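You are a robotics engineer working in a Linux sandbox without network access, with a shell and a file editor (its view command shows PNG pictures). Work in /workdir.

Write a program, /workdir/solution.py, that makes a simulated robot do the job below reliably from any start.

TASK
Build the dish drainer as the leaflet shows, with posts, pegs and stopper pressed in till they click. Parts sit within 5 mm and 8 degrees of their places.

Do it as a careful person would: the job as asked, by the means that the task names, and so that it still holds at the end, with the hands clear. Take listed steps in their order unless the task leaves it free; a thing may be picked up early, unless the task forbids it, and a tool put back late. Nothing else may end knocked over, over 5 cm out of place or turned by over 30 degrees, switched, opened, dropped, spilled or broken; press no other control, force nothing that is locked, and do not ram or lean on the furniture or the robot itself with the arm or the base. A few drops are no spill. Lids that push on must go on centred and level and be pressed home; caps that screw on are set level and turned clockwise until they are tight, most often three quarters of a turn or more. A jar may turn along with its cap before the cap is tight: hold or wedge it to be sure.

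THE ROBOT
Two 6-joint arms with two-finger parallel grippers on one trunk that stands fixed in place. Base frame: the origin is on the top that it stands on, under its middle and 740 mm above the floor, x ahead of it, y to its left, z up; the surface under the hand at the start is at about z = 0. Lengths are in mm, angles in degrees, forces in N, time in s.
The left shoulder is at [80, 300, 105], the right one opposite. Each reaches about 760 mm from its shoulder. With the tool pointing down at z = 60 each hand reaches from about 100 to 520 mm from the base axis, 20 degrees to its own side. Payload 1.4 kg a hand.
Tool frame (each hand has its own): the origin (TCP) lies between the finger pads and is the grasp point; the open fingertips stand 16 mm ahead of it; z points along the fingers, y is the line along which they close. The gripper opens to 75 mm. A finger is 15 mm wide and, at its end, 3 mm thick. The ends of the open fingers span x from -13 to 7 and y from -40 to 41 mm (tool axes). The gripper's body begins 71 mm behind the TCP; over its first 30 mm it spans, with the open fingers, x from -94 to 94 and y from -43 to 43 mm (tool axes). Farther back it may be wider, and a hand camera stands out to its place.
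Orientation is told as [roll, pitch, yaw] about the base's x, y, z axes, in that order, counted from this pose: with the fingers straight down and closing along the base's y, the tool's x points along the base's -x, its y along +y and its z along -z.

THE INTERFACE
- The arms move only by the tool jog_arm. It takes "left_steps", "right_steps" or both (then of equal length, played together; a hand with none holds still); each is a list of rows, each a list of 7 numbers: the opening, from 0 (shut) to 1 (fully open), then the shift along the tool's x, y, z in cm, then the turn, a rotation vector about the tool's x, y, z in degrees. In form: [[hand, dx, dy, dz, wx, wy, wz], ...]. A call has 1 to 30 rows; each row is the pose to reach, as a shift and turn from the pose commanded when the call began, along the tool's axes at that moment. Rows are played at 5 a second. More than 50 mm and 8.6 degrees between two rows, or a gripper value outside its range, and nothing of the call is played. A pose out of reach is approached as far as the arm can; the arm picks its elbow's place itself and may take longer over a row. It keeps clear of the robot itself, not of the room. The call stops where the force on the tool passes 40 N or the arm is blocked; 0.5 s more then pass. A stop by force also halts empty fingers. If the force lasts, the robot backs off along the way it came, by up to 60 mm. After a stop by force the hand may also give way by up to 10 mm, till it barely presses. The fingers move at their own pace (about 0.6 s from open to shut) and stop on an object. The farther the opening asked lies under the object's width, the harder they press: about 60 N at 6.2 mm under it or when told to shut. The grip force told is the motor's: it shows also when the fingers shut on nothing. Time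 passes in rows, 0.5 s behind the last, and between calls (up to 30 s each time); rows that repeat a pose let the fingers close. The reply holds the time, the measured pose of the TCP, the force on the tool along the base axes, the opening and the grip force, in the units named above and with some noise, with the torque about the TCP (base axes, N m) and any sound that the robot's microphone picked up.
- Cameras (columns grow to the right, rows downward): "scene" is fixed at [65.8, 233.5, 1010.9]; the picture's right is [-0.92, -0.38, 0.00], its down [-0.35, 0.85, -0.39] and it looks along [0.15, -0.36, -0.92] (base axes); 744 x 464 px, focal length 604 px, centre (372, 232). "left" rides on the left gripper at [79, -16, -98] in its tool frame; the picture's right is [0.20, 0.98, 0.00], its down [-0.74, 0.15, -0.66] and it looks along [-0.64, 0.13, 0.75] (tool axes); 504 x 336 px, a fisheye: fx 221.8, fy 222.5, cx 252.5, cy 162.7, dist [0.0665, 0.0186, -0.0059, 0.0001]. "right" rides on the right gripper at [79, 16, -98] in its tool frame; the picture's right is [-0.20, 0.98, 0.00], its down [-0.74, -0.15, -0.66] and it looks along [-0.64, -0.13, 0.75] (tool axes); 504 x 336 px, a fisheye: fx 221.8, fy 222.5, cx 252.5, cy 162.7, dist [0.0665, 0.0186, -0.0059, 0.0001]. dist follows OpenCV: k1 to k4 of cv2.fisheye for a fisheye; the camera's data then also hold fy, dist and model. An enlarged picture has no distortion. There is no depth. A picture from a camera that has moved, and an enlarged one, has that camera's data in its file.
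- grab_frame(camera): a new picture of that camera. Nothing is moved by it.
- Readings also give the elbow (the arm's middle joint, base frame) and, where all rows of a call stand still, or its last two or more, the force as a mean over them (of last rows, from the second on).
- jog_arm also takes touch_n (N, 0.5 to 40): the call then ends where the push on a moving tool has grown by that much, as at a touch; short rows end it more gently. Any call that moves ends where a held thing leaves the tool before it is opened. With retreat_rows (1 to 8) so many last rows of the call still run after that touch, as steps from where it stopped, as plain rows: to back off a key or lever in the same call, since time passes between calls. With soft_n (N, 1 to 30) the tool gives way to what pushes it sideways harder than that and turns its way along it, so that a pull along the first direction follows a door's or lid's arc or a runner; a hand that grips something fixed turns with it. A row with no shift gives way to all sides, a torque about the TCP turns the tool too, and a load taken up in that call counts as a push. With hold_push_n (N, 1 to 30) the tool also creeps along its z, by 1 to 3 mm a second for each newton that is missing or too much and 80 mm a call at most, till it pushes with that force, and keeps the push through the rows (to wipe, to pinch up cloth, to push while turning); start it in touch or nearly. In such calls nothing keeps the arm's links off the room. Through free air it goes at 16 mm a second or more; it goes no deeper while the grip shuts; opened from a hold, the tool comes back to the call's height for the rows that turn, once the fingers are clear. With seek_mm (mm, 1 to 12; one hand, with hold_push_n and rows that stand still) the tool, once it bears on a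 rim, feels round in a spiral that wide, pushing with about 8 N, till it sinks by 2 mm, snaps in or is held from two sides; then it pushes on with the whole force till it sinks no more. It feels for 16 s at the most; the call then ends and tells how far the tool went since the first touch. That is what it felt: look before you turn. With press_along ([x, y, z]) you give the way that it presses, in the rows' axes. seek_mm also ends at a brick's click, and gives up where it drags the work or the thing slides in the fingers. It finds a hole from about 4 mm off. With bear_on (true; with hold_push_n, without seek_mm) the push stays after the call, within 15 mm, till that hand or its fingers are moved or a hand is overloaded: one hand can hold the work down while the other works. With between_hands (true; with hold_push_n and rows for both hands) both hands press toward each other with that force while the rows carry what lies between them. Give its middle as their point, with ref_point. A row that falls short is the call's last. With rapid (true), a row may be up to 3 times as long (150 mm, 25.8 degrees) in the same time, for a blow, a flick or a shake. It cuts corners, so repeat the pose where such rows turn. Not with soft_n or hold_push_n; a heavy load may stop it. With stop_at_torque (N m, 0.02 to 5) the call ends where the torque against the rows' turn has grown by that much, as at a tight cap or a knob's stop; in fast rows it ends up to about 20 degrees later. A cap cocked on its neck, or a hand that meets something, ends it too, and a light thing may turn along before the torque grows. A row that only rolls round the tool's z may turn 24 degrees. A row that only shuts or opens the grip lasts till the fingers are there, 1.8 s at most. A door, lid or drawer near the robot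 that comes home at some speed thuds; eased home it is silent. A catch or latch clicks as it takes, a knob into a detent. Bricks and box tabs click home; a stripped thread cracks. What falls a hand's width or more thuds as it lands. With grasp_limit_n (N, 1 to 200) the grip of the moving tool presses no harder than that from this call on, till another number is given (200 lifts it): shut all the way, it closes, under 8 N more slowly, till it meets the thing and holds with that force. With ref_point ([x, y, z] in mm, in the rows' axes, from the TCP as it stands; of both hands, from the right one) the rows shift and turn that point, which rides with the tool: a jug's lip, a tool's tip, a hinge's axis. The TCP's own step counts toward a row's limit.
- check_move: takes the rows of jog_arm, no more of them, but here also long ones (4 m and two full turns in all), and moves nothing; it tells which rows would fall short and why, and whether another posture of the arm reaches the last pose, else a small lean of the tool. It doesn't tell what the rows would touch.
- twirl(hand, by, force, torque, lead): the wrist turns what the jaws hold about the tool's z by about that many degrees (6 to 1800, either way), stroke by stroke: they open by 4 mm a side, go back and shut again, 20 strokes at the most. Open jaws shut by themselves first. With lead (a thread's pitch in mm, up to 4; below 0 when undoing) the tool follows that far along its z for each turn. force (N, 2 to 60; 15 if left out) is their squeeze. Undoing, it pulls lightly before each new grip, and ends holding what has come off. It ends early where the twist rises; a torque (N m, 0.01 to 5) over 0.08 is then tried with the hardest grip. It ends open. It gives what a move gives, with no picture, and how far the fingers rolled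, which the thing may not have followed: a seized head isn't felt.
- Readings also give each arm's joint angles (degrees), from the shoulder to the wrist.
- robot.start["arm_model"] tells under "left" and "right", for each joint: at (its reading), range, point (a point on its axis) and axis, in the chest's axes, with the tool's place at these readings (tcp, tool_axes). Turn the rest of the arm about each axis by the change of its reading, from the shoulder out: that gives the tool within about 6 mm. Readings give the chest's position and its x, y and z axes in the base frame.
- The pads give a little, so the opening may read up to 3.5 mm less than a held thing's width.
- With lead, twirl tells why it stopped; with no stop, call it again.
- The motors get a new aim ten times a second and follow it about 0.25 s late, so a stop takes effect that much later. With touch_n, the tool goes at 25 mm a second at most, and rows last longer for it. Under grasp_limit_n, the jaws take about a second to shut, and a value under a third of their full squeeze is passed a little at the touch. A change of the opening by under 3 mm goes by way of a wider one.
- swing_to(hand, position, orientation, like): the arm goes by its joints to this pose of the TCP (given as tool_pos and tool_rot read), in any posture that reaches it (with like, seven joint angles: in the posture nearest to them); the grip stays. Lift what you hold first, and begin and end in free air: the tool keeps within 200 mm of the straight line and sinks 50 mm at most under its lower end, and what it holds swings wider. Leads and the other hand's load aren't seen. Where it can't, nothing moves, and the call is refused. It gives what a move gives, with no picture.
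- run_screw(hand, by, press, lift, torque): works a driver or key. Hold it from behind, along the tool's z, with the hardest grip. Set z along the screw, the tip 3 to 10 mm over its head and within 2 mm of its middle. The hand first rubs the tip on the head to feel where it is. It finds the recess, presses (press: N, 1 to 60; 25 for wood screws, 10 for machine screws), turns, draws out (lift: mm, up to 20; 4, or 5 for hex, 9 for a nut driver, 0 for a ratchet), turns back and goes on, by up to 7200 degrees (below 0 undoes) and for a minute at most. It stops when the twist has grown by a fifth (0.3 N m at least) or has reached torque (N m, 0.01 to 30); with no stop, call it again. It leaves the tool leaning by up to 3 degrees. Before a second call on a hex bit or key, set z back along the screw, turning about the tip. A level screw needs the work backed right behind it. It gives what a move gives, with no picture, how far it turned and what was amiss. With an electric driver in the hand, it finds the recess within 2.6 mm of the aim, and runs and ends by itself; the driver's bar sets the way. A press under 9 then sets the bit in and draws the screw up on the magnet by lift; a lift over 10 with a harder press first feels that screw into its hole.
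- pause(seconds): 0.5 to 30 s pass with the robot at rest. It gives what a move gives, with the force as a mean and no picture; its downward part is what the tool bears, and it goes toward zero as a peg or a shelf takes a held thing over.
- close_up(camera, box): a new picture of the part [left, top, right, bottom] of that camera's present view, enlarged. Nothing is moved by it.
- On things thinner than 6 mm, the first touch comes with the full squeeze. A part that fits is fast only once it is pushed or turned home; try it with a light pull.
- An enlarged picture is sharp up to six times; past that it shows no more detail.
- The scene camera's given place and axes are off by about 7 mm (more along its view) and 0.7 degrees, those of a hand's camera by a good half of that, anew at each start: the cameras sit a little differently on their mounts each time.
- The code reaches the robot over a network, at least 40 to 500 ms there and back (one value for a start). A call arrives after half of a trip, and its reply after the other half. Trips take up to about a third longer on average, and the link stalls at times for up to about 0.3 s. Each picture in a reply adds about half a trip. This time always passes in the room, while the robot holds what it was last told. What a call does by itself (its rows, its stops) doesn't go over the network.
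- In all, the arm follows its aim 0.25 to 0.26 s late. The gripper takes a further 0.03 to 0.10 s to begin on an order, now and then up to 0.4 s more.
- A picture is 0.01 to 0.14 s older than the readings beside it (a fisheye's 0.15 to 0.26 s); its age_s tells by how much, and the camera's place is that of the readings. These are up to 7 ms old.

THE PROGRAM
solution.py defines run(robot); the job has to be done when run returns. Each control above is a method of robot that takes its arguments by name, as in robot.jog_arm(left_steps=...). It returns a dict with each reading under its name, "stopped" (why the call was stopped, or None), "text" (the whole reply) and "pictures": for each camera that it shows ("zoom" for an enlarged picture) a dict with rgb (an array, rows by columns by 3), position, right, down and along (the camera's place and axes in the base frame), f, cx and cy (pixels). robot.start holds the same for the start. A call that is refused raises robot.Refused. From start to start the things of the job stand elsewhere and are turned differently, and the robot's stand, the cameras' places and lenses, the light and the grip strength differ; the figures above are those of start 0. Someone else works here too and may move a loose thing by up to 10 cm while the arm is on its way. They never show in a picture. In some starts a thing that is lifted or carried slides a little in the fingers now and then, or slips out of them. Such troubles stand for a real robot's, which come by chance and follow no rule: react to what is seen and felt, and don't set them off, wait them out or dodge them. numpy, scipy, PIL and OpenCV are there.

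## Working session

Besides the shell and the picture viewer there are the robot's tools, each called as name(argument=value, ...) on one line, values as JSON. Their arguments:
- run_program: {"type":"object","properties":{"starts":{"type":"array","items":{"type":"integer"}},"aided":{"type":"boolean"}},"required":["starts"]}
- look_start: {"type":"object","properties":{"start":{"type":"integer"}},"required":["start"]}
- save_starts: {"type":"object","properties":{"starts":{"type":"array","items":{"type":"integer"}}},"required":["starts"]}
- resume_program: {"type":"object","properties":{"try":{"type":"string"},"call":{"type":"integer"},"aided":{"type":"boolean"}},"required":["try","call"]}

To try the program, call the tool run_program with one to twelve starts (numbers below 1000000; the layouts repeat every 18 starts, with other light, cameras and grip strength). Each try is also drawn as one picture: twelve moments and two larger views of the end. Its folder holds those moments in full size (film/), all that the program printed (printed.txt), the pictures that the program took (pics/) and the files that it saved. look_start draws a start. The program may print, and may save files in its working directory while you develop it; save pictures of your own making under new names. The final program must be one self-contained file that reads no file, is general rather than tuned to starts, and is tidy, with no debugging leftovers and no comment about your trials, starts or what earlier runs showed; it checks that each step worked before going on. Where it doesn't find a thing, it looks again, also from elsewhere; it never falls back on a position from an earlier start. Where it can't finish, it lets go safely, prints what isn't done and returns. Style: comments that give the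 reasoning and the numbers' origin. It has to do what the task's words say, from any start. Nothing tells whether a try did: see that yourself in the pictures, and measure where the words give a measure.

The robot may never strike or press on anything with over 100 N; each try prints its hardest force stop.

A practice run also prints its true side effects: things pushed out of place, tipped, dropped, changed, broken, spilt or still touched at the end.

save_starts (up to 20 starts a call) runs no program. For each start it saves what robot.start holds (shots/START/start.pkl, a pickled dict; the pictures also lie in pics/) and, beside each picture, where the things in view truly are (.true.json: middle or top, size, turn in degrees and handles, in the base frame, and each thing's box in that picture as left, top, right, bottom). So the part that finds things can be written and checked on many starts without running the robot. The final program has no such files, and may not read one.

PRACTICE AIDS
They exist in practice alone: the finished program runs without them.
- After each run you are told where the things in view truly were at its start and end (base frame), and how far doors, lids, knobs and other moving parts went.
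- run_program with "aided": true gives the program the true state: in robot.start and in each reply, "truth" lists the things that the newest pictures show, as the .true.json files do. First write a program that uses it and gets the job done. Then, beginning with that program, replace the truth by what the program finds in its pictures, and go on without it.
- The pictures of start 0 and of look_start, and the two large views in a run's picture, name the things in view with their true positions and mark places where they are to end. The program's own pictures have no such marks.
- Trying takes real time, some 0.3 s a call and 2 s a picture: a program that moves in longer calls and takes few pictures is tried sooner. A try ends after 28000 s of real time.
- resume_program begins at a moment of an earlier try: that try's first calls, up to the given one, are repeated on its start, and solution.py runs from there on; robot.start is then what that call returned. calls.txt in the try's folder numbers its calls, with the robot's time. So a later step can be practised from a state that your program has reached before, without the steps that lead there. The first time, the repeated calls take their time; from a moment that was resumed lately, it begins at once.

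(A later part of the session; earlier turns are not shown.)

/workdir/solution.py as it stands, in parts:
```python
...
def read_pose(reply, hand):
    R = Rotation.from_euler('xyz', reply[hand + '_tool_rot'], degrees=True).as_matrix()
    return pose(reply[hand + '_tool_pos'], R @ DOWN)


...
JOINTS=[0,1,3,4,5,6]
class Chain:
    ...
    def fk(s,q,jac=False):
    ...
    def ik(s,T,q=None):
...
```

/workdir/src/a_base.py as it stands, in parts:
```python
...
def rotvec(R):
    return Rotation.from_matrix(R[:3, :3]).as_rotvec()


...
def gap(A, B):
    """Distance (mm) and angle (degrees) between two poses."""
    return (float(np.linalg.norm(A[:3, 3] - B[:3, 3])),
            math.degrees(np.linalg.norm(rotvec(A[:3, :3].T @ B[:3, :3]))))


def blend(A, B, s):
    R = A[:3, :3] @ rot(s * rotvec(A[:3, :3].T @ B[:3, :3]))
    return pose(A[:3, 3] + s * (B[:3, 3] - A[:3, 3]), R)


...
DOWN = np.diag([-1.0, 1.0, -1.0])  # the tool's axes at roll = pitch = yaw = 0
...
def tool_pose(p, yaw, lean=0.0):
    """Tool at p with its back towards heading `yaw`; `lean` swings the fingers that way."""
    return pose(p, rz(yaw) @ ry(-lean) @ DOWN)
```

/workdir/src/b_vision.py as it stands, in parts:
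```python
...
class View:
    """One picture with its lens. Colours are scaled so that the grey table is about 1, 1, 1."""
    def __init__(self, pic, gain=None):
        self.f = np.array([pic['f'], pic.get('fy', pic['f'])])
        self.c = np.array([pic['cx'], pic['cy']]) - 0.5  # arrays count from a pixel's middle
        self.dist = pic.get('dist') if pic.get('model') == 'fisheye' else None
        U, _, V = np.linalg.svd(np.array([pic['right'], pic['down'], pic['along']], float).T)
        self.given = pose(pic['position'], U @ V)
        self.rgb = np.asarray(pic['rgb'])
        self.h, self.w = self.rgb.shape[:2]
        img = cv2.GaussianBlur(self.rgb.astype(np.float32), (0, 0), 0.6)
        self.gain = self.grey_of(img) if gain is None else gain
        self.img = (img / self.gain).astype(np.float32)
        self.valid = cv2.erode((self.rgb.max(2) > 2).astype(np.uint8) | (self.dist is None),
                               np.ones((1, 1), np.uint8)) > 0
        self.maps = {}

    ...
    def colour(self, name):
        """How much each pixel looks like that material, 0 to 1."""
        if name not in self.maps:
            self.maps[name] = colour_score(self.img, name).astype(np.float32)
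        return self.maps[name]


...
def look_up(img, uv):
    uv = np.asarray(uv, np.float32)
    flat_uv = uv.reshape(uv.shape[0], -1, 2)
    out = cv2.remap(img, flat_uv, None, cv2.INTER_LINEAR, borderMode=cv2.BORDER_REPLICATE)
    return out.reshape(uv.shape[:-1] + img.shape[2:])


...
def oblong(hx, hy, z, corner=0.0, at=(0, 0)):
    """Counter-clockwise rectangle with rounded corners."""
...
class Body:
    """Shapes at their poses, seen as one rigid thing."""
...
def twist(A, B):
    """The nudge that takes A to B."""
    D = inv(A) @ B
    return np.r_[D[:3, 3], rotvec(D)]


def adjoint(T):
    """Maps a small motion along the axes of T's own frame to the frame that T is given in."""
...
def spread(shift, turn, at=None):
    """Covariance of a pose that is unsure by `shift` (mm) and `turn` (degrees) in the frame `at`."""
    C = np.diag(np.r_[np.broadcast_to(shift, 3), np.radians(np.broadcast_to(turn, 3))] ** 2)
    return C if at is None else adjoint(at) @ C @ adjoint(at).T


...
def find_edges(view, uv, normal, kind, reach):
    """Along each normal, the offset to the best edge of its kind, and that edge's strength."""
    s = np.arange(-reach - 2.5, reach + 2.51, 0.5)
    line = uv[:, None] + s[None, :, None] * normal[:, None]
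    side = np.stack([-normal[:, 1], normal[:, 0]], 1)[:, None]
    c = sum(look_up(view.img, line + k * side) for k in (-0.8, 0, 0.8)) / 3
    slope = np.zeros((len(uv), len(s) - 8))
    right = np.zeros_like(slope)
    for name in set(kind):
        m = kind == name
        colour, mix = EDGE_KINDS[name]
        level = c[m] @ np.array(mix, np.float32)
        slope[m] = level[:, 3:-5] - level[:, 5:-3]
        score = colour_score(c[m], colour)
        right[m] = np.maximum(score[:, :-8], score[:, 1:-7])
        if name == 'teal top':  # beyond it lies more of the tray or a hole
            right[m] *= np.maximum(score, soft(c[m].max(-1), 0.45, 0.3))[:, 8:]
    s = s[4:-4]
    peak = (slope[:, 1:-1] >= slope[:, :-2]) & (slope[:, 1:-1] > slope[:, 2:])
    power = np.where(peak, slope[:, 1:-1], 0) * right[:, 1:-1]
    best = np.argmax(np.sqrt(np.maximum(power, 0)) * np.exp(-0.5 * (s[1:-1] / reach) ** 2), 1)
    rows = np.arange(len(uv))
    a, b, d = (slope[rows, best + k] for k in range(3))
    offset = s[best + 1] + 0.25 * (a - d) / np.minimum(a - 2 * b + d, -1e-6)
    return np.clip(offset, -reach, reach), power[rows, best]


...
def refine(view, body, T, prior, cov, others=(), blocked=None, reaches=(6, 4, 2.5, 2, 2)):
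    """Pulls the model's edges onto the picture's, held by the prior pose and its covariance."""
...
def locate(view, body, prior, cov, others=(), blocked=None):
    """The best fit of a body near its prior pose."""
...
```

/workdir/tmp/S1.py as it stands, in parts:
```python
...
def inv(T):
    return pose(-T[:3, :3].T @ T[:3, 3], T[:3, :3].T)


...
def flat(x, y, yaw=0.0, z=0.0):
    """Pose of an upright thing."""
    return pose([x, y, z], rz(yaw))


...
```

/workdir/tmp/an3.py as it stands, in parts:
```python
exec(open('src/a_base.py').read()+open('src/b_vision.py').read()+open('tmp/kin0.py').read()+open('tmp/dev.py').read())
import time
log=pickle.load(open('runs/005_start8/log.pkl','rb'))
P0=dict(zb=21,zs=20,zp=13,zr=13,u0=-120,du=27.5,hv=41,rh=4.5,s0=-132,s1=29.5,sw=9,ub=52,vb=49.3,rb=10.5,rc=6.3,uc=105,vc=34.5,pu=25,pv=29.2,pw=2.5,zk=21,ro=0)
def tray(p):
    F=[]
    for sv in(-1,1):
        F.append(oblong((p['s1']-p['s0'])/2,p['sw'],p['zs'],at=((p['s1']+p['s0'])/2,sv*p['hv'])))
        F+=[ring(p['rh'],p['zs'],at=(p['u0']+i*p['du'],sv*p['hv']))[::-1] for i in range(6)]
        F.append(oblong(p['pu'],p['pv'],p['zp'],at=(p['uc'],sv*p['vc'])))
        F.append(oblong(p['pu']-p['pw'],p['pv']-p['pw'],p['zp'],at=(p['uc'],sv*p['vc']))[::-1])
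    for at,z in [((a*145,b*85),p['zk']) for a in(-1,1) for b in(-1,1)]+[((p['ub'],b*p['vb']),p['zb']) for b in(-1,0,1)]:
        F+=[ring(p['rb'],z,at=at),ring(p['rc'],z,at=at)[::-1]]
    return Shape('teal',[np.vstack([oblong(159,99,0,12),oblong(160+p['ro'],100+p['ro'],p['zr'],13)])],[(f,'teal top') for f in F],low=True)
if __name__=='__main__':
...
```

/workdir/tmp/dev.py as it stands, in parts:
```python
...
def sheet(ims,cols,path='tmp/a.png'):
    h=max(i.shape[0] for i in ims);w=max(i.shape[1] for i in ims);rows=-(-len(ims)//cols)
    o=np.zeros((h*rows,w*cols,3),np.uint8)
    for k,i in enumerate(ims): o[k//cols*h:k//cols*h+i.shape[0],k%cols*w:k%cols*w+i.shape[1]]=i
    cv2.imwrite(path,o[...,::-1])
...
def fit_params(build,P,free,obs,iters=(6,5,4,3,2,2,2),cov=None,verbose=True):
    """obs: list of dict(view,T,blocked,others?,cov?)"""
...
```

View /workdir/tmp/a.png

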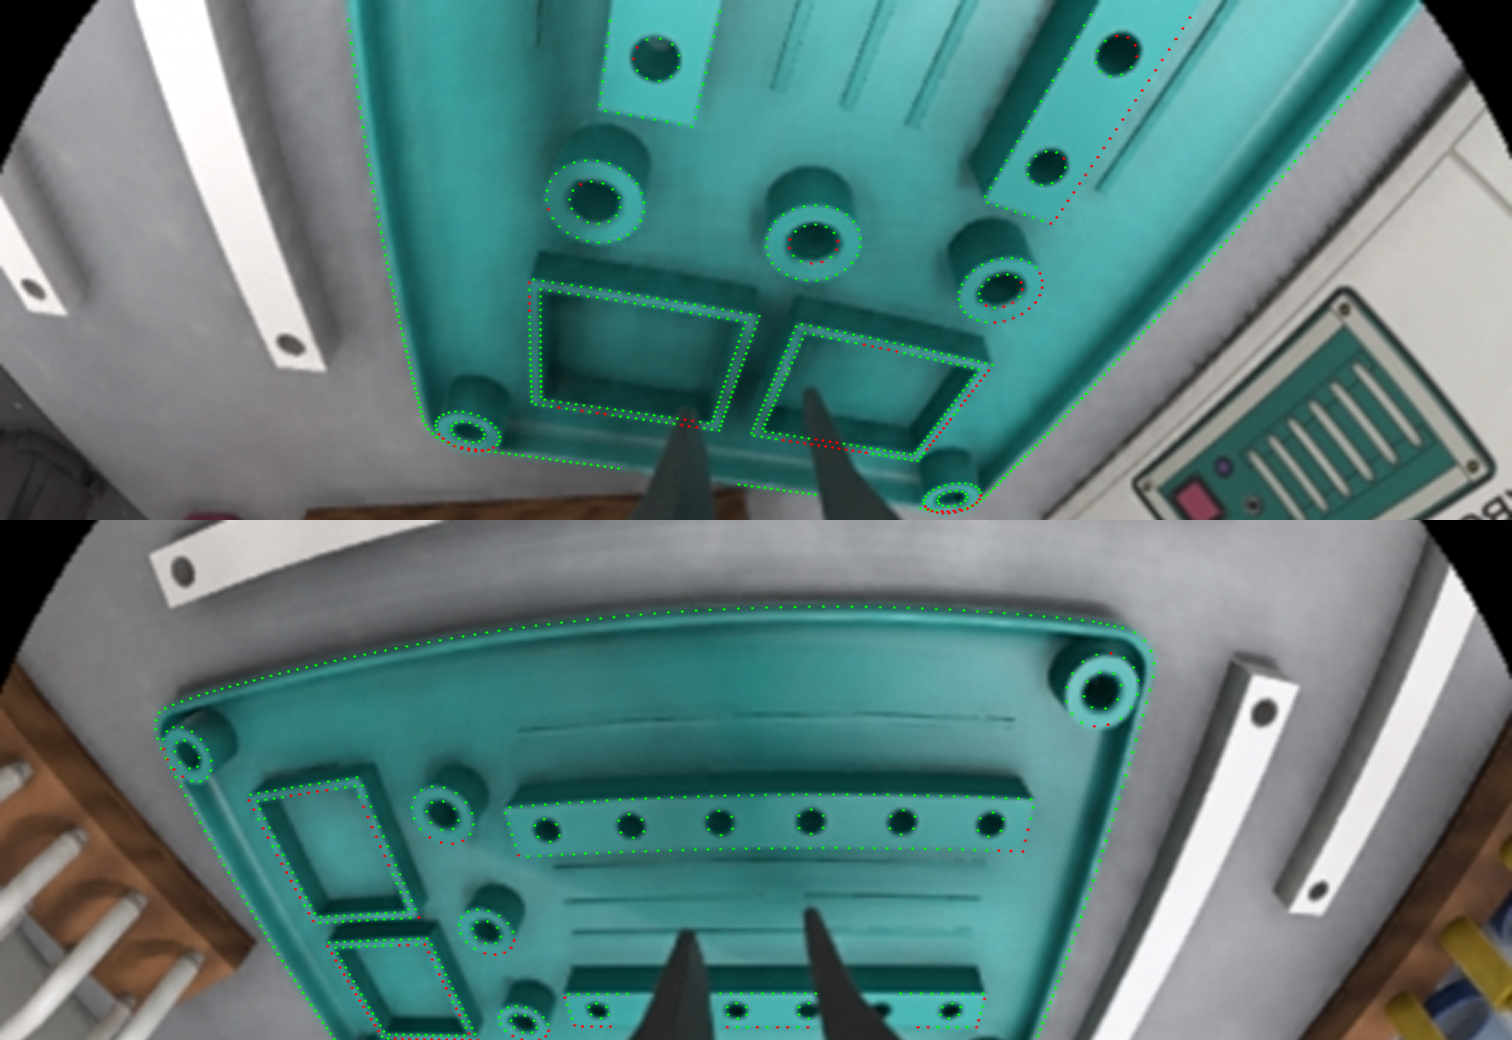

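```bash
cd /workdir; python3 - <<'E'
s=open('src/b_vision.py').read()
s=s.replace("""        img = cv2.GaussianBlur(self.rgb.astype(np.float32), (0, 0), 0.6)
""","""        # The lens blurs light, not pixel values: edges are placed in linear light (gamma 2.2).
        img = cv2.GaussianBlur((self.rgb.astype(np.float32) / 255) ** 2.2, (0, 0), 0.6) ** (1 / 2.2) * 255
""")
s=s.replace("""        self.valid = cv2.erode((self.rgb.max(2) > 2).astype(np.uint8) | (self.dist is None),
                               np.ones((1, 1), np.uint8)) > 0
""","""        self.light = self.img ** 2.2
""")
s=s.replace("""    c = sum(look_up(view.img, line + k * side) for k in (-0.8, 0, 0.8)) / 3
""","""    light = sum(look_up(view.light, line + k * side) for k in (-0.8, 0, 0.8)) / 3
    c = light ** (1 / 2.2)
""")
s=s.replace("""        level = c[m] @ np.array(mix, np.float32)
        slope[m] = level[:, 3:-5] - level[:, 5:-3]
        score""","""        level = light[m] @ np.array(mix, np.float32)
        slope[m] = level[:, 3:-5] - level[:, 5:-3]
        score""")
s=s.replace("""    power = np.where(peak, slope[:, 1:-1], 0) * right[:, 1:-1]
""","""    power = np.where(peak, slope[:, 1:-1], 0) * right[:, 1:-1] / (2.2 * c.max(-1)[:, 5:-5] ** 1.2 + 0.05)
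""")
open('src/b_vision.py','w').write(s)
s=open('tmp/an3.py').read()
s=s.replace("(a*145,b*85)","(a*(p['kv']+60),b*p['kv'])").replace("np.vstack([oblong(159,99,0,12),oblong(160+p['ro'],100+p['ro'],p['zr'],13)])","np.vstack([oblong(160+p['r0'],100+p['r0'],0,p['cr']),oblong(160+p['ro'],100+p['rv'],p['zr'],p['cr'])])").replace("ro=0)","ro=0,kv=85,r0=-1,rv=0,cr=13)")
open('tmp/an3.py','w').write(s)
E
cat > tmp/an4.py <<'E'
__name__='x'
exec(open('tmp/an3.py').read())
res=pickle.load(open('tmp/res5b.pkl','rb'))
obs=[dict(view=View(p),T=T,blocked=b) for h,rd,p,T,b,s in res]
P0.update(pickle.load(open('tmp/P.pkl','rb'))); P0['rv']=P0['ro']
def build(p):
    return Body(tray(p))
zo=[]
for r in [r for t,r in log if t=='zoom'][:5]:
    v=View(r['pictures']['zoom'],gain=View(log[0][1]['pictures']['scene']).gain); T=inv(v.given)@flat(412,-67,-92)@flat(-29,3)
    f=locate(v,build(P0),T,spread([3,3,5],0.5)); print(f.share); zo.append(dict(view=v,T=f.T,prior=f.T,cov=spread([3,3,10],1.5)))
free=[k for k in P0 if k!='zk']
P=fit_params(build,P0,free,obs[::2]+obs[1::4]+zo[4:],iters=(4,3,3,2,2,2,2,2))
ims=[]
for k,o in enumerate(obs):
    f=refine(o['view'],build(P),o['T'],o['T'],spread(10,5),blocked=o['blocked']); o['T']=f.T
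    res[k]=res[k][:3]+(f.T,res[k][4],f.share,f.info)
print([round(r[5],2) for r in res])
pickle.dump(res,open('tmp/res5c.pkl','wb')); pickle.dump(P,open('tmp/P2.pkl','wb'))
fit_params(build,P,['rh','sw','rb','rc','pu','pv','pw'],zo[:4],iters=(2,2,2))
E
time python3 tmp/an4.py
```

```text
0.7651083238312428
0.8611111111111112
0.8377777777777777
0.7488888888888889
0.8022222222222222
4 [0.89 0.39] 2.485148396622448
3 [0.94 0.24] 0.7254550262997019
3 [0.94 0.24] 0.2687686624157467
2 [0.94 0.21] 1.183596339932184
2 [0.94 0.21] 0.1199883253338248
2 [0.94 0.21] 0.04870695024162443
2 [0.94 0.21] 0.05909203031947793
2 [0.94 0.21] 0.0874652271633108
zb=21.18(0.10) zs=21.35(0.08) zp=17.03(0.09) zr=16.69(0.09) u0=-117.86(0.15) du=27.01(0.04) hv=40.08(0.05) rh=4.50(0.03) s0=-129.78(0.20) s1=29.11(0.10) sw=8.98(0.02) ub=51.17(0.08) vb=48.08(0.08) rb=10.37(0.03) rc=5.92(0.04) uc=104.17(0.12) vc=34.09(0.05) pu=24.85(0.04) pv=28.88(0.05) pw=2.64(0.04) ro=-0.20(0.18) kv=83.15(0.13) r0=-5.92(0.51) rv=0.04(0.13) cr=11.48(0.29)
[0.84, 0.85, 0.97, 0.85, 0.92, 0.89, 0.94, 0.88, 0.87, 0.94, 0.87, 0.91, 0.96, 0.93, 0.86, 0.92, 0.95, 0.85, 0.91, 0.88, 0.84, 0.87, 0.88, 0.95, 0.95, 0.83, 0.88, 0.89, 0.92, 0.84, 0.88, 0.87, 0.8, 0.93, 0.85, 0.82, 0.88, 0.9, 0.88, 0.92]
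2 [0.93 0.39] 0.5002647051071488
2 [0.97 0.11] 0.2829135057769721
2 [0.97 0.08] 0.017879252610958626
rh=4.62(0.12) sw=8.97(0.13) rb=10.47(0.15) rc=6.06(0.17) pu=24.73(0.15) pv=28.75(0.19) pw=2.32(0.18)
real	0m44.094s
user	0m45.200s
sys	0m0.466s
```

```bash
cd /workdir
cat > tmp/an5.py <<'E'
__name__='x'
exec(open('tmp/an3.py').read())
from scipy.optimize import least_squares
res=pickle.load(open('tmp/res5c.pkl','rb'))
P=dict(zb=21,zs=21,zk=21,zp=16.9,zr=16.5,u0=-118,du=27,hv=40,rh=4.5,s0=-130,s1=29,sw=9,ub=51,vb=48,rb=10.4,rc=5.95,uc=104,vc=34,pu=24.8,pv=28.8,pw=2.55,ro=-0.2,rv=-0.1,kv=83,r0=-5,cr=11.5)
B=Body(tray(P)); D=[]
for h,rd,p,T,b,s,_ in res:
    v=View(p); f=refine(v,B,T,T,spread(10,5),blocked=b)
    q=np.radians(np.array(rd[h+'_joint angles'])[JOINTS])
    D.append(dict(h=h,q=q,Tr=read_pose(rd,h),C=inv(f.T),given=v.given,info=f.info,T=f.T,cmd=rd['cmd']))
pickle.dump(D,open('tmp/D5.pkl','wb'))
ch={h:Chain(log[0][1],h) for h in('left','right')}
for h in('right','left'):
    d=[x for x in D if x['h']==h]
    Ms=[inv(x['Tr'])@x['given'] for x in d]; M=Ms[0]
    print(h,'mount scatter',np.std([twist(M,m) for m in Ms],0)*[1,1,1,57,57,57], M[:3,3])
    def feats(x,mode):
        T,J,Pp,A=ch[h].fk(x['q'],True)
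        Ad=adjoint(inv(x['Tr']))
        cols=[np.eye(6)[k] for k in range(6)]  # tool-frame constant
        cols+=[Ad@np.eye(6)[k] for k in range(6)]  # world-frame constant
        jw=[Ad@np.r_[np.cross(Pp[i],A[i]),A[i]] for i in range(6)]
        if mode>=1: cols+=jw
        if mode>=2:
            com=T[:3,3]-120*T[:3,2]
            cols+=[jw[i]*(np.cross(com-Pp[i],[0,0,-1])@A[i])/100 for i in range(1,6)]
        if mode in(3,5):
            qc=ch[h].ik(x['cmd'],x['q']); cols+=[jw[i]*np.tanh((qc-x['q'])[i]/0.002) for i in range(6)]
        if mode in(4,5):
            cols+=[jw[i]*f(x['q'][i]) for i in range(6) for f in(np.sin,np.cos)]
        return np.array(cols).T
    W=flat(412,-67,-92)
    Y=np.array([twist(x['Tr'],W@x['C']@inv(inv(x['Tr'])@x['given'])) for x in d]); sc=np.array([1,1,1,200,200,200])
    for mode in range(6):
        F=np.array([feats(x,mode) for x in d]); 
        def sol(idx):
            A=(F[idx]*sc[None,:,None]).reshape(-1,F.shape[2]); y=(Y[idx]*sc).ravel()
            pr=np.r_[[1/10]*3,[1/0.05]*3,[1/10]*3,[1/0.05]*3,[1/0.03]*(F.shape[2]-12)]*0.5
            return np.linalg.solve(A.T@A+np.diag(pr**2),A.T@y)
        n=len(d); p=sol(np.arange(n)); R=Y-F@p
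        loo=np.array([Y[i]-F[i]@sol(np.delete(np.arange(n),i)) for i in range(n)])
        k=[1,1,1,57.3,57.3,57.3]
        print(mode,'rms',R.std(0)*k,'loo',np.sqrt((loo**2).mean(0))*k)
        print('     tool',p[:6]*k,'world',p[6:12]*k,'\n     rest',np.degrees(p[12:]))
E
python3 tmp/an5.py
```

```text
right mount scatter [0.52 0.41 0.46 0.05 0.07 0.08] [ 79.48  16.62 -98.13]
0 rms [1.48 0.9  2.35 0.29 0.44 0.26] loo [1.68 0.96 2.43 0.32 0.46 0.27]
     tool [ 0.23 -1.42 -3.96  0.11  0.13 -3.63] world [ 1.46 -8.95 -3.52 -2.85  0.81 -0.02] 
     rest []
1 rms [0.65 0.48 0.33 0.08 0.16 0.12] loo [0.75 0.53 0.36 0.09 0.18 0.13]
     tool [-0.38 -0.37 -4.88 -0.09 -0.01 -1.94] world [ 5.13 -0.08 -4.92  0.03 -0.37  1.23] 
     rest [-0.35  0.36  0.11  2.19  2.23 -0.89]
2 rms [0.65 0.47 0.33 0.08 0.12 0.13] loo [0.77 0.52 0.38 0.09 0.14 0.13]
     tool [ 1.   -0.43 -2.73 -0.07  0.33 -1.97] world [ 5.17  0.18 -2.36  0.07 -0.4   1.23] 
     rest [-0.36  0.26  0.23  2.12  2.24 -0.87  0.03 -0.02  0.74  1.01  0.12]
3 rms [0.45 0.41 0.25 0.06 0.07 0.1 ] loo [0.54 0.49 0.3  0.07 0.09 0.11]
     tool [ 1.11 -0.39 -0.93 -0.08  0.29 -1.92] world [ 5.2  -1.06 -1.23  0.01 -0.28  1.3 ] 
     rest [-0.3  -0.02  0.21  2.31  2.26 -0.75  0.07 -0.08  0.87  0.84  0.29 -0.12 -0.04 -0.02 -0.05 -0.1  -0.05]
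4 rms [0.6  0.43 0.31 0.07 0.1  0.11] loo [0.74 0.5  0.37 0.09 0.12 0.13]
     tool [ 0.27 -0.43 -1.46 -0.1   0.06 -2.13] world [ 5.82  0.71  0.    0.08 -0.37  0.91] 
     rest [-0.59  0.46  0.7   0.69  0.34 -0.84 -0.14  0.18  0.2   0.53  0.17  0.05  0.51  0.16  0.57 -1.09  0.17  1.11  0.93  1.96  0.81 -0.    0.1 ]
5 rms [0.43 0.35 0.24 0.05 0.07 0.09] loo [0.55 0.42 0.31 0.07 0.09 0.12]
     tool [ 0.56 -0.34 -0.33 -0.09  0.09 -2.  ] world [ 4.18 -0.54  0.33  0.04 -0.26  1.37] 
     rest [-0.14  0.31  0.34  0.98  0.78 -0.78 -0.18  0.25  0.35  0.42  0.32 -0.12 -0.04 -0.01 -0.04 -0.09 -0.03 -0.26 -0.24  0.48  0.48 -0.88  0.18  1.    0.82  1.54  0.31 -0.01  0.03]
left mount scatter [0.37 0.24 0.24 0.06 0.03 0.05] [ 79.3  -16.75 -97.63]
0 rms [0.72 0.91 0.46 0.11 0.09 0.2 ] loo [1.06 1.17 0.54 0.12 0.1  0.22]
     tool [ 0.67 -0.41 -6.12  0.25  0.22  0.13] world [ 1.58 -8.09 -7.25  0.15 -0.82  0.93] 
     rest []
1 rms [0.62 0.69 0.58 0.09 0.08 0.2 ] loo [0.9  0.9  0.73 0.11 0.09 0.22]
     tool [ 0.53 -0.27 -6.58  0.26  0.19  0.25] world [-0.97 -8.13  0.81 -0.72 -1.11  0.41] 
     rest [-0.25  0.94  0.79 -0.94  0.54  0.29]
2 rms [0.65 0.65 0.52 0.1  0.06 0.18] loo [1.02 0.87 0.8  0.17 0.1  0.21]
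     tool [ 0.04 -0.32 -5.91  0.28 -0.    0.21] world [-0.75 -8.49  0.13 -0.6  -0.97  0.39] 
     rest [-0.29  0.4   1.92 -0.68  0.55  0.24  0.04 -0.42  0.44 -0.78  0.33]
3 rms [0.53 0.49 0.38 0.09 0.07 0.12] loo [0.91 0.78 0.74 0.14 0.11 0.16]
     tool [ 0.71 -0.33 -5.15  0.24  0.1   0.11] world [-2.07 -5.02 -0.61  0.39  0.03  0.53] 
     rest [-0.03 -0.79  0.89 -1.04  0.38  0.22  0.08 -0.03  0.39  0.53  0.15 -0.07 -0.07 -0.01 -0.   -0.31 -0.15]
4 rms [0.6  0.62 0.48 0.08 0.07 0.14] loo [0.99 0.88 1.   0.11 0.15 0.22]
     tool [-0.61 -0.34 -4.67  0.26 -0.18  0.08] world [-2.35 -7.8   0.75 -0.67 -0.91 -0.1 ] 
     rest [ 0.16  1.02  1.08 -0.47  0.45  0.36 -0.38  0.16 -0.34 -0.94  0.21 -0.98 -0.18  0.77  0.45 -0.66  0.42 -0.45  0.98  0.2   0.6  -0.09 -0.16]
5 rms [0.47 0.49 0.36 0.08 0.06 0.1 ] loo [0.9  0.81 1.19 0.12 0.16 0.2 ]
     tool [ 0.   -0.43 -3.22  0.26 -0.24  0.  ] world [-2.56 -6.54  0.07  0.14  0.07  0.15] 
     rest [ 0.14 -0.63  0.42 -0.4   0.87  0.3  -0.29  0.46 -0.39 -0.02  0.19 -0.07 -0.07  0.    0.01 -0.29 -0.15 -0.26 -0.41  0.75  0.53 -0.67  0.48 -0.59  0.99 -0.25  0.76  0.   -0.2 ]
```

```bash
cd /workdir
cat > tmp/exp2.py <<'E'
import pickle
def run(robot):
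    log=[]
    def rec(tag,r,**kw):
        r=dict(r,**kw); r.pop('text',None); log.append((tag,r)); return r
    rec('start',robot.start)
    rng=np.random.default_rng(0)
    hand='right'; ch=Chain(robot.start,hand)
    cmd=tool_pose([390,-250,130],0,10)
    e=Rotation.from_matrix(cmd[:3,:3]@DOWN).as_euler('xyz',degrees=True)
    r=rec('swing',robot.swing_to(hand=hand,position=cmd[:3,3].tolist(),orientation=e.tolist()))
    op=1
    def play(Ts,tag,**kw):
        nonlocal cmd
        rows=[]
        for T in Ts:
            D=inv(cmd)@T; rows.append([op]+(D[:3,3]/10).tolist()+np.degrees(rotvec(D)).tolist())
        r=robot.jog_arm(**{hand+'_steps':rows}); cmd=Ts[-1]
        return rec(tag,r,cmd=cmd,hand=hand,**kw)
    def go(T,tag='go',hold=0):
        d,a=gap(cmd,T); n=max(1,int(math.ceil(max(d/40,a/8))))
        return play([blend(cmd,T,k/n) for k in range(1,n+1)]+[T]*hold,tag)
    def pic(tag='pic',**kw):
        return rec(tag,robot.grab_frame(camera=hand),cmd=cmd,hand=hand,**kw)
    def pause(s,tag='pause',**kw): return rec(tag,robot.pause(seconds=s),cmd=cmd,hand=hand,**kw)
    T0=tool_pose([370,-230,70],0,15); go(T0)
    for k in range(8): pause(0.5,'creep')
    for k in range(6): play([T0],'zero')
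    for op in (1,0.6,0.25,0):
        play([T0]*4,'grip'); pic('fing',op=op); rec('fzoom',robot.close_up(camera=hand,box=[172,80,332,200]),op=op,hand=hand)
    op=0.3
    q0=ch.ik(T0)
    for j,st in ((0,.15),(3,.5),(4,.5),(5,.6)):
        for k in [2,4,6,5,4,3,2,1,0]:
            q=q0.copy(); q[j]+=math.radians(st*k); play([ch.fk(q)]*4,'jstep',j=j); pic('jpic',j=j)
    band=np.radians([.15,.5,.6,.6,.5,.75])
    for k in range(10):
        T=tool_pose(np.array([370,-230,70])+rng.uniform(-20,20,3),rng.uniform(-10,10),15+rng.uniform(-4,4)); q=ch.ik(T,q0)
        go(T,'plain',hold=5)
        play([ch.fk(q+a*band) for a in (3,3,-2.4,-2.4,1.9,1.9,-1.5,-1.5,1.2,1.2,-1,-1,0.7,0.7,0,0)],'dither')
    # views of the parts
    op=1
    go(tool_pose([380,-300,170],0,20))
    for p,y,l in [([400,-420,170],-45,20),([330,-520,150],-90,10),([330,-530,115],-90,10),([300,-530,150],-20,15),([215,-540,120],0,15),([230,-520,150],-60,10),([130,-500,150],-90,10),([120,-500,115],-110,10),([250,-400,170],-40,20),([200,-260,110],0,0),([230,-150,120],60,10),([330,-60,150],60,25),([330,0,140],50,25),([400,-10,150],60,30),([400,-80,120],75,30)]:
        go(tool_pose(p,y,l),hold=6); pic('part')
        if p[0]==215 or p==[330,0,140] or p==[400,-80,120]: rec('pzoom',robot.close_up(camera=hand,box=[150,0,354,150]),hand=hand)
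    go(tool_pose([400,-200,170],30,25))
    rec('scene',robot.grab_frame(camera='scene'))
    for b in [[270,20,430,180],[0,220,160,380],[180,230,260,310],[240,280,320,360],[400,150,500,230]]:
        rec('zoom',robot.close_up(camera='scene',box=b))
    pickle.dump(log,open('log.pkl','wb'))
E
cat src/a_base.py tmp/kin0.py tmp/exp2.py > solution.py
```

```text
(no output)
```

run_program(starts=[5])

```text
start 5: the program crashed; ended at 92 s after 102 calls; force stops 0; side effects: none; picture: runs/006_start5/film.png
truly, at the start (base frame, mm): drip tray middle [363.0, -258.0, 11.0], turned -87.0 degrees; plate hoop middle [259.0, -548.0, 47.0], turned 4.0 degrees; plate hoop middle [295.0, -545.0, 47.0], turned 4.0 degrees; plate hoop middle [331.0, -542.0, 47.0], turned 4.0 degrees; plate hoop middle [367.0, -540.0, 47.0], turned 4.0 degrees; plate hoop middle [403.0, -537.0, 47.0], turned 4.0 degrees; cutlery cup middle [109.0, -523.0, 40.0], turned -21.0 degrees; long rail middle [151.0, -157.0, 7.0], turned 85.0 degrees; short rail middle [336.0, -54.0, 7.0], turned 2.0 degrees; long rail middle [210.0, -245.0, 7.0], turned -86.0 degrees; short rail middle [346.0, -16.0, 7.0], turned 0.0 degrees; corner post middle [298.0, 33.0, 50.0], turned 89.0 degrees; corner post middle [342.0, 33.0, 50.0], turned 89.0 degrees; corner post middle [386.0, 32.0, 50.0], turned 89.0 degrees; corner post middle [430.0, 32.0, 50.0], turned 89.0 degrees; glass peg middle [474.0, 31.0, 60.0], turned 89.0 degrees
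truly, at the end (base frame, mm): drip tray middle [363.0, -258.0, 11.0], turned -87.0 degrees; plate hoop middle [259.0, -548.0, 47.0], turned 4.0 degrees; plate hoop middle [295.0, -545.0, 47.0], turned 4.0 degrees; plate hoop middle [331.0, -542.0, 47.0], turned 4.0 degrees; plate hoop middle [367.0, -540.0, 47.0], turned 4.0 degrees; plate hoop middle [403.0, -537.0, 47.0], turned 4.0 degrees; cutlery cup middle [109.0, -419.0, 40.0], turned 40.0 degrees; cutlery cup middle [109.0, -523.0, 40.0], turned -21.0 degrees; long rail middle [151.0, -157.0, 7.0], turned 85.0 degrees; short rail middle [336.0, -54.0, 7.0], turned 2.0 degrees; long rail middle [210.0, -245.0, 7.0], turned -86.0 degrees; short rail middle [346.0, -16.0, 7.0], turned 0.0 degrees; corner post middle [298.0, 33.0, 50.0], turned 89.0 degrees; corner post middle [342.0, 33.0, 50.0], turned 89.0 degrees; corner post middle [386.0, 32.0, 50.0], turned 89.0 degrees; corner post middle [430.0, 32.0, 50.0], turned 89.0 degrees
Traceback (most recent call last):
  File "solution.py", line 158, in run
    play([ch.fk(q+a*band) for a in (3,3,-2.4,-2.4,1.9,1.9,-1.5,-1.5,1.2,1.2,-1,-1,0.7,0.7,0,0)],'dither')
    ~~~~^^^^^^^^^^^^^^^^^^^^^^^^^^^^^^^^^^^^^^^^^^^^^^^^^^^^^^^^^^^^^^^^^^^^^^^^^^^^^^^^^^^^^^^^^^^^^^^^^
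  File "solution.py", line 136, in play
    r=robot.jog_arm(**{hand+'_steps':rows}); cmd=Ts[-1]
Refused: row 3 steps farther than a row can; nothing moved
```

```bash
cd /workdir; sed -i 's/(3,3,-2.4,-2.4,1.9,1.9,-1.5,-1.5,1.2,1.2,-1,-1,0.7,0.7,0,0)/(2,2,0,-1.8,-1.8,0,1.5,1.5,0,-1.3,-1.3,1.1,1.1,0,0)/' tmp/exp2.py; sed -i 's/^def run(robot):/def run(robot):\n    try: main(robot)\n    finally: pickle.dump(log,open("log.pkl","wb"))\nlog=[]\ndef main(robot):/; s/^    log=\[\]$//' tmp/exp2.py; cat src/a_base.py tmp/kin0.py tmp/exp2.py > solution.py
```

```text
(no output)
```

run_program(starts=[5], aided=true)

```text
start 5: the program ran to its end; ended at 199 s after 161 calls; force stops 0; side effects: none; picture: runs/007_start5/film.png
truly, at the start (base frame, mm): drip tray middle [363.0, -258.0, 11.0], turned -87.0 degrees; plate hoop middle [259.0, -548.0, 47.0], turned 4.0 degrees; plate hoop middle [295.0, -545.0, 47.0], turned 4.0 degrees; plate hoop middle [331.0, -542.0, 47.0], turned 4.0 degrees; plate hoop middle [367.0, -540.0, 47.0], turned 4.0 degrees; plate hoop middle [403.0, -537.0, 47.0], turned 4.0 degrees; cutlery cup middle [109.0, -523.0, 40.0], turned -21.0 degrees; long rail middle [151.0, -157.0, 7.0], turned 85.0 degrees; short rail middle [336.0, -54.0, 7.0], turned 2.0 degrees; long rail middle [210.0, -245.0, 7.0], turned -86.0 degrees; short rail middle [346.0, -16.0, 7.0], turned 0.0 degrees; corner post middle [298.0, 33.0, 50.0], turned 89.0 degrees; corner post middle [342.0, 33.0, 50.0], turned 89.0 degrees; corner post middle [386.0, 32.0, 50.0], turned 89.0 degrees; corner post middle [430.0, 32.0, 50.0], turned 89.0 degrees; glass peg middle [474.0, 31.0, 60.0], turned 89.0 degrees
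truly, at the end (base frame, mm): drip tray middle [363.0, -258.0, 11.0], turned -87.0 degrees; plate hoop middle [259.0, -548.0, 47.0], turned 4.0 degrees; plate hoop middle [295.0, -545.0, 47.0], turned 4.0 degrees; plate hoop middle [331.0, -542.0, 47.0], turned 4.0 degrees; plate hoop middle [367.0, -540.0, 47.0], turned 4.0 degrees; plate hoop middle [403.0, -537.0, 47.0], turned 4.0 degrees; cutlery cup middle [109.0, -419.0, 40.0], turned 40.0 degrees; cutlery cup middle [48.0, -505.0, 40.0], turned -19.0 degrees; long rail middle [151.0, -157.0, 7.0], turned 85.0 degrees; short rail middle [336.0, -54.0, 7.0], turned 2.0 degrees; long rail middle [210.0, -245.0, 7.0], turned -86.0 degrees; short rail middle [346.0, -16.0, 7.0], turned 0.0 degrees; corner post middle [298.0, 33.0, 50.0], turned 89.0 degrees; corner post middle [342.0, 33.0, 50.0], turned 89.0 degrees; corner post middle [386.0, 32.0, 50.0], turned 89.0 degrees; corner post middle [430.0, 32.0, 50.0], turned 89.0 degrees
```

```bash
cd /workdir; cat > tmp/an6.py <<'E'
__name__='x'
exec(open('tmp/an3.py').read())
log=pickle.load(open('runs/007_start5/log.pkl','rb'))
h='right';ch=Chain(log[0][1],h)
P=dict(zb=21,zs=21,zk=21,zp=16.9,zr=16.5,u0=-118,du=27,hv=40,rh=4.5,s0=-130,s1=29,sw=9,ub=51,vb=48,rb=10.4,rc=5.95,uc=104,vc=34,pu=24.8,pv=28.8,pw=2.55,ro=-0.2,rv=-0.1,kv=83,r0=-5,cr=11.5)
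B=Body(tray(P)); W=flat(363,-258,-87); E=None
M=inv(read_pose(log[0][1],h))@View(log[0][1]['pictures'][h]).given
q00=None
for i,(t,r) in enumerate(log):
    if t in('creep','zero','plain','dither'):
        T=read_pose(r,h);C=r['cmd']; print(t,r['t'],T[:3,3]-C[:3,3],np.degrees(ch.ik(T)-ch.ik(C)))
    if t=='jpic':
        v=View(r['pictures'][h]); blk=cv2.dilate(cv2.morphologyEx((v.colour('black')>0.5).astype(np.uint8),cv2.MORPH_OPEN,np.ones((15,15))),np.ones((9,9)))>0
        Tr=v.given@inv(M); f=locate(v,B,inv(v.given)@W,spread(6,3,inv(W)@Tr),blocked=blk)
        Tt=W@inv(f.T)@inv(M); qr=ch.ik(Tr); qt=ch.ik(Tt,qr); qc=ch.ik(r['cmd'])
        if q00 is None: q00=qc; E=qt-qr
        j=r['j']; print(j,'cmd %.2f read %.2f'%(np.degrees(qc-q00)[j],np.degrees(qr-q00)[j]),'true-read',np.degrees(qt-qr-E),'%.2f'%f.share)
ims=[r['pictures']['zoom']['rgb'][:504,:504] for t,r in log if t=='fzoom']
print([i.shape for i in ims])
sheet([ims[0],ims[2],ims[3]]+[r['pictures']['zoom']['rgb'][:,120:624] for t,r in log if t=='zoom'][:3],3)
sheet([r['pictures'][h]['rgb'][:260] for t,r in log if t=='part'],3,'tmp/b.png')
E
python3 tmp/an6.py
```

```text
creep 3.2 [-1.8 -1.6 -1.9] [-0.29  0.24  0.12  0.28 -0.34 -0.73]
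creep 4.4 [-1.8 -1.6 -1.9] [-0.29  0.24  0.12  0.28 -0.34 -0.73]
creep 5.6 [-1.9 -1.6 -1.9] [-0.29  0.22  0.15  0.28 -0.34 -0.73]
creep 6.8 [-1.9 -1.6 -1.9] [-0.29  0.22  0.15  0.28 -0.34 -0.73]
creep 8.0 [-1.9 -1.6 -1.9] [-0.29  0.22  0.15  0.28 -0.34 -0.73]
creep 9.2 [-2.  -1.6 -1.9] [-0.28  0.2   0.17  0.28 -0.34 -0.72]
creep 10.3 [-2.  -1.6 -1.9] [-0.28  0.2   0.17  0.28 -0.34 -0.72]
creep 11.5 [-2.  -1.6 -1.9] [-0.28  0.2   0.17  0.28 -0.34 -0.72]
zero 12.4 [-2.  -1.6 -1.9] [-0.28  0.2   0.17  0.28 -0.34 -0.72]
zero 13.3 [-2.  -1.6 -1.9] [-0.28  0.2   0.17  0.28 -0.34 -0.72]
zero 14.2 [-2.  -1.6 -1.9] [-0.28  0.2   0.17  0.28 -0.34 -0.72]
zero 15.1 [-2.  -1.6 -1.8] [-0.28  0.19  0.15  0.3  -0.34 -0.72]
zero 16.0 [-2.  -1.6 -1.8] [-0.28  0.19  0.15  0.3  -0.34 -0.72]
zero 16.9 [-2.  -1.6 -1.8] [-0.28  0.19  0.15  0.3  -0.34 -0.72]
0 cmd 0.00 read -0.29 true-read [0. 0. 0. 0. 0. 0.] 0.90
0 cmd 0.30 read 0.13 true-read [-0.01  0.08 -0.04  0.   -0.06 -0.  ] 0.88
0 cmd 0.59 read 0.57 true-read [-0.    0.01  0.01 -0.01 -0.06 -0.  ] 0.88
0 cmd 0.44 read 0.42 true-read [ 0.15  0.05 -0.02 -0.01 -0.06 -0.  ] 0.88
0 cmd 0.30 read 0.28 true-read [ 0.28  0.07 -0.05  0.02 -0.06  0.01] 0.89
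0 cmd 0.15 read 0.16 true-read [ 0.35  0.04 -0.    0.   -0.03  0.04] 0.88
0 cmd 0.00 read 0.08 true-read [ 0.33  0.05 -0.   -0.01 -0.03  0.03] 0.88
0 cmd -0.15 read -0.08 true-read [ 0.3  -0.03 -0.03 -0.01 -0.02  0.02] 0.88
0 cmd -0.30 read -0.28 true-read [ 0.33 -0.04  0.01 -0.03  0.01  0.05] 0.89
3 cmd 1.00 read 0.69 true-read [ 0.3   0.01  0.01 -0.05  0.04  0.  ] 0.89
3 cmd 2.00 read 1.45 true-read [ 0.21  0.06 -0.04 -0.05 -0.    0.04] 0.88
3 cmd 3.01 read 2.77 true-read [ 0.24  0.03  0.02 -0.06  0.03  0.09] 0.88
3 cmd 2.51 read 2.75 true-read [ 0.16 -0.03  0.03 -0.05  0.04  0.09] 0.88
3 cmd 2.00 read 2.71 true-read [ 0.3   0.01 -0.03 -0.01  0.05  0.03] 0.87
3 cmd 1.50 read 2.01 true-read [ 0.21  0.05  0.01 -0.06  0.01  0.05] 0.88
3 cmd 1.00 read 1.25 true-read [ 0.16  0.13 -0.12  0.27  0.    0.05] 0.88
3 cmd 0.50 read 1.15 true-read [ 0.05  0.01  0.   -0.01 -0.01  0.02] 0.88
3 cmd 0.00 read 0.40 true-read [ 0.09  0.   -0.02  0.01 -0.03  0.01] 0.89
4 cmd 1.00 read 0.56 true-read [ 0.15  0.04 -0.05  0.03 -0.07  0.03] 0.90
4 cmd 2.00 read 1.75 true-read [ 0.    0.05  0.   -0.02 -0.1   0.01] 0.90
4 cmd 3.00 read 2.65 true-read [ 0.06 -0.03  0.   -0.01 -0.12  0.01] 0.89
4 cmd 2.50 read 2.56 true-read [ 0.11 -0.02  0.01 -0.02 -0.02  0.  ] 0.90
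4 cmd 2.00 read 2.23 true-read [ 0.18  0.02 -0.08  0.02  0.07  0.08] 0.90
4 cmd 1.50 read 1.97 true-read [ 0.02 -0.1   0.08 -0.03  0.08  0.03] 0.89
4 cmd 1.00 read 1.21 true-read [ 0.19 -0.06  0.   -0.    0.08  0.02] 0.90
4 cmd 0.50 read 0.94 true-read [ 0.05  0.01 -0.01 -0.02  0.09  0.02] 0.89
4 cmd -0.00 read 0.17 true-read [ 0.2  -0.03  0.   -0.    0.1   0.03] 0.90
5 cmd 1.20 read 0.58 true-read [ 0.17 -0.04  0.01 -0.02  0.1  -0.03] 0.90
5 cmd 2.40 read 1.68 true-read [ 0.11  0.03 -0.05  0.01  0.05 -0.02] 0.90
5 cmd 3.60 read 3.34 true-read [ 0.08 -0.02  0.04 -0.05  0.06  0.01] 0.90
5 cmd 3.00 read 3.30 true-read [ 0.04 -0.05  0.07 -0.07  0.03  0.06] 0.91
5 cmd 2.40 read 2.87 true-read [ 0.17 -0.01  0.01 -0.02  0.07  0.1 ] 0.90
5 cmd 1.80 read 2.45 true-read [ 0.15 -0.01 -0.02  0.01  0.05  0.09] 0.91
5 cmd 1.20 read 1.86 true-read [ 0.16 -0.    0.   -0.04  0.07  0.08] 0.90
5 cmd 0.60 read 1.25 true-read [ 0.21 -0.04 -0.02  0.01  0.1   0.13] 0.88
5 cmd -0.00 read 0.67 true-read [ 0.18 -0.03  0.03 -0.01  0.07  0.11] 0.89
plain 91.3 [-2.38  0.71  0.16] [ 0.03 -0.04 -0.05  0.54 -0.53 -0.76]
dither 95.0 [-3.68 -0.89 -2.44] [-0.02  0.03  0.46  0.29  0.07  0.19]
plain 97.1 [0.89 0.03 1.02] [ 0.05 -0.28  0.15 -0.34  0.3   0.56]
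dither 100.8 [-2.71 -0.27 -1.48] [-0.01  0.07  0.17  0.43 -0.09  0.2 ]
plain 102.9 [-0.03  1.39 -1.3 ] [ 0.17  0.17  0.1  -0.19 -0.21 -0.24]
dither 106.6 [-2.83 -0.81 -1.79] [-0.02  0.06  0.28  0.36  0.08  0.01]
plain 108.7 [-1.83 -1.03 -0.86] [ 0.04  0.03  0.14  0.28  0.12 -0.51]
dither 112.4 [-1.93 -0.53 -1.16] [-0.01  0.18  0.04  0.4  -0.01  0.04]
plain 114.3 [-1.73 -0.57 -0.32] [ 0.08  0.23 -0.22  0.68  0.4   0.72]
dither 118.0 [-2.13 -0.67 -0.72] [-0.09 -0.07  0.2   0.28 -0.09 -0.12]
plain 119.9 [-0.05  0.41  0.87] [-0.03 -0.14 -0.03 -0.   -0.34 -0.6 ]
dither 123.6 [-0.05 -0.79 -0.73] [-0.12  0.25 -0.14  0.21  0.06  0.11]
plain 125.7 [-2.24 -0.76  1.6 ] [ 0.03 -0.29 -0.06  0.7   0.33  0.65]
dither 129.4 [-3.04 -0.86 -2.1 ] [-0.04  0.17  0.24  0.4  -0.    0.01]
plain 131.2 [ 0.69 -1.13 -1.88] [-0.14  0.23  0.17 -0.31  0.37  0.73]
dither 134.9 [-2.41 -0.83 -1.68] [-0.03  0.21  0.12  0.44  0.01 -0.13]
plain 137.0 [-1.96 -0.17  1.53] [-0.07 -0.42  0.12  0.33 -0.44 -0.89]
dither 140.7 [-2.56 -0.27 -0.97] [0.12 0.02 0.16 0.41 0.18 0.11]
plain 142.6 [-1.91  0.71 -0.63] [ 0.04  0.27 -0.25  0.65 -0.4  -0.48]
dither 146.3 [-3.41 -0.39 -2.43] [ 0.03 -0.02  0.5   0.21 -0.01  0.08]
[(504, 504, 3), (504, 504, 3), (504, 504, 3), (504, 504, 3)]
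```

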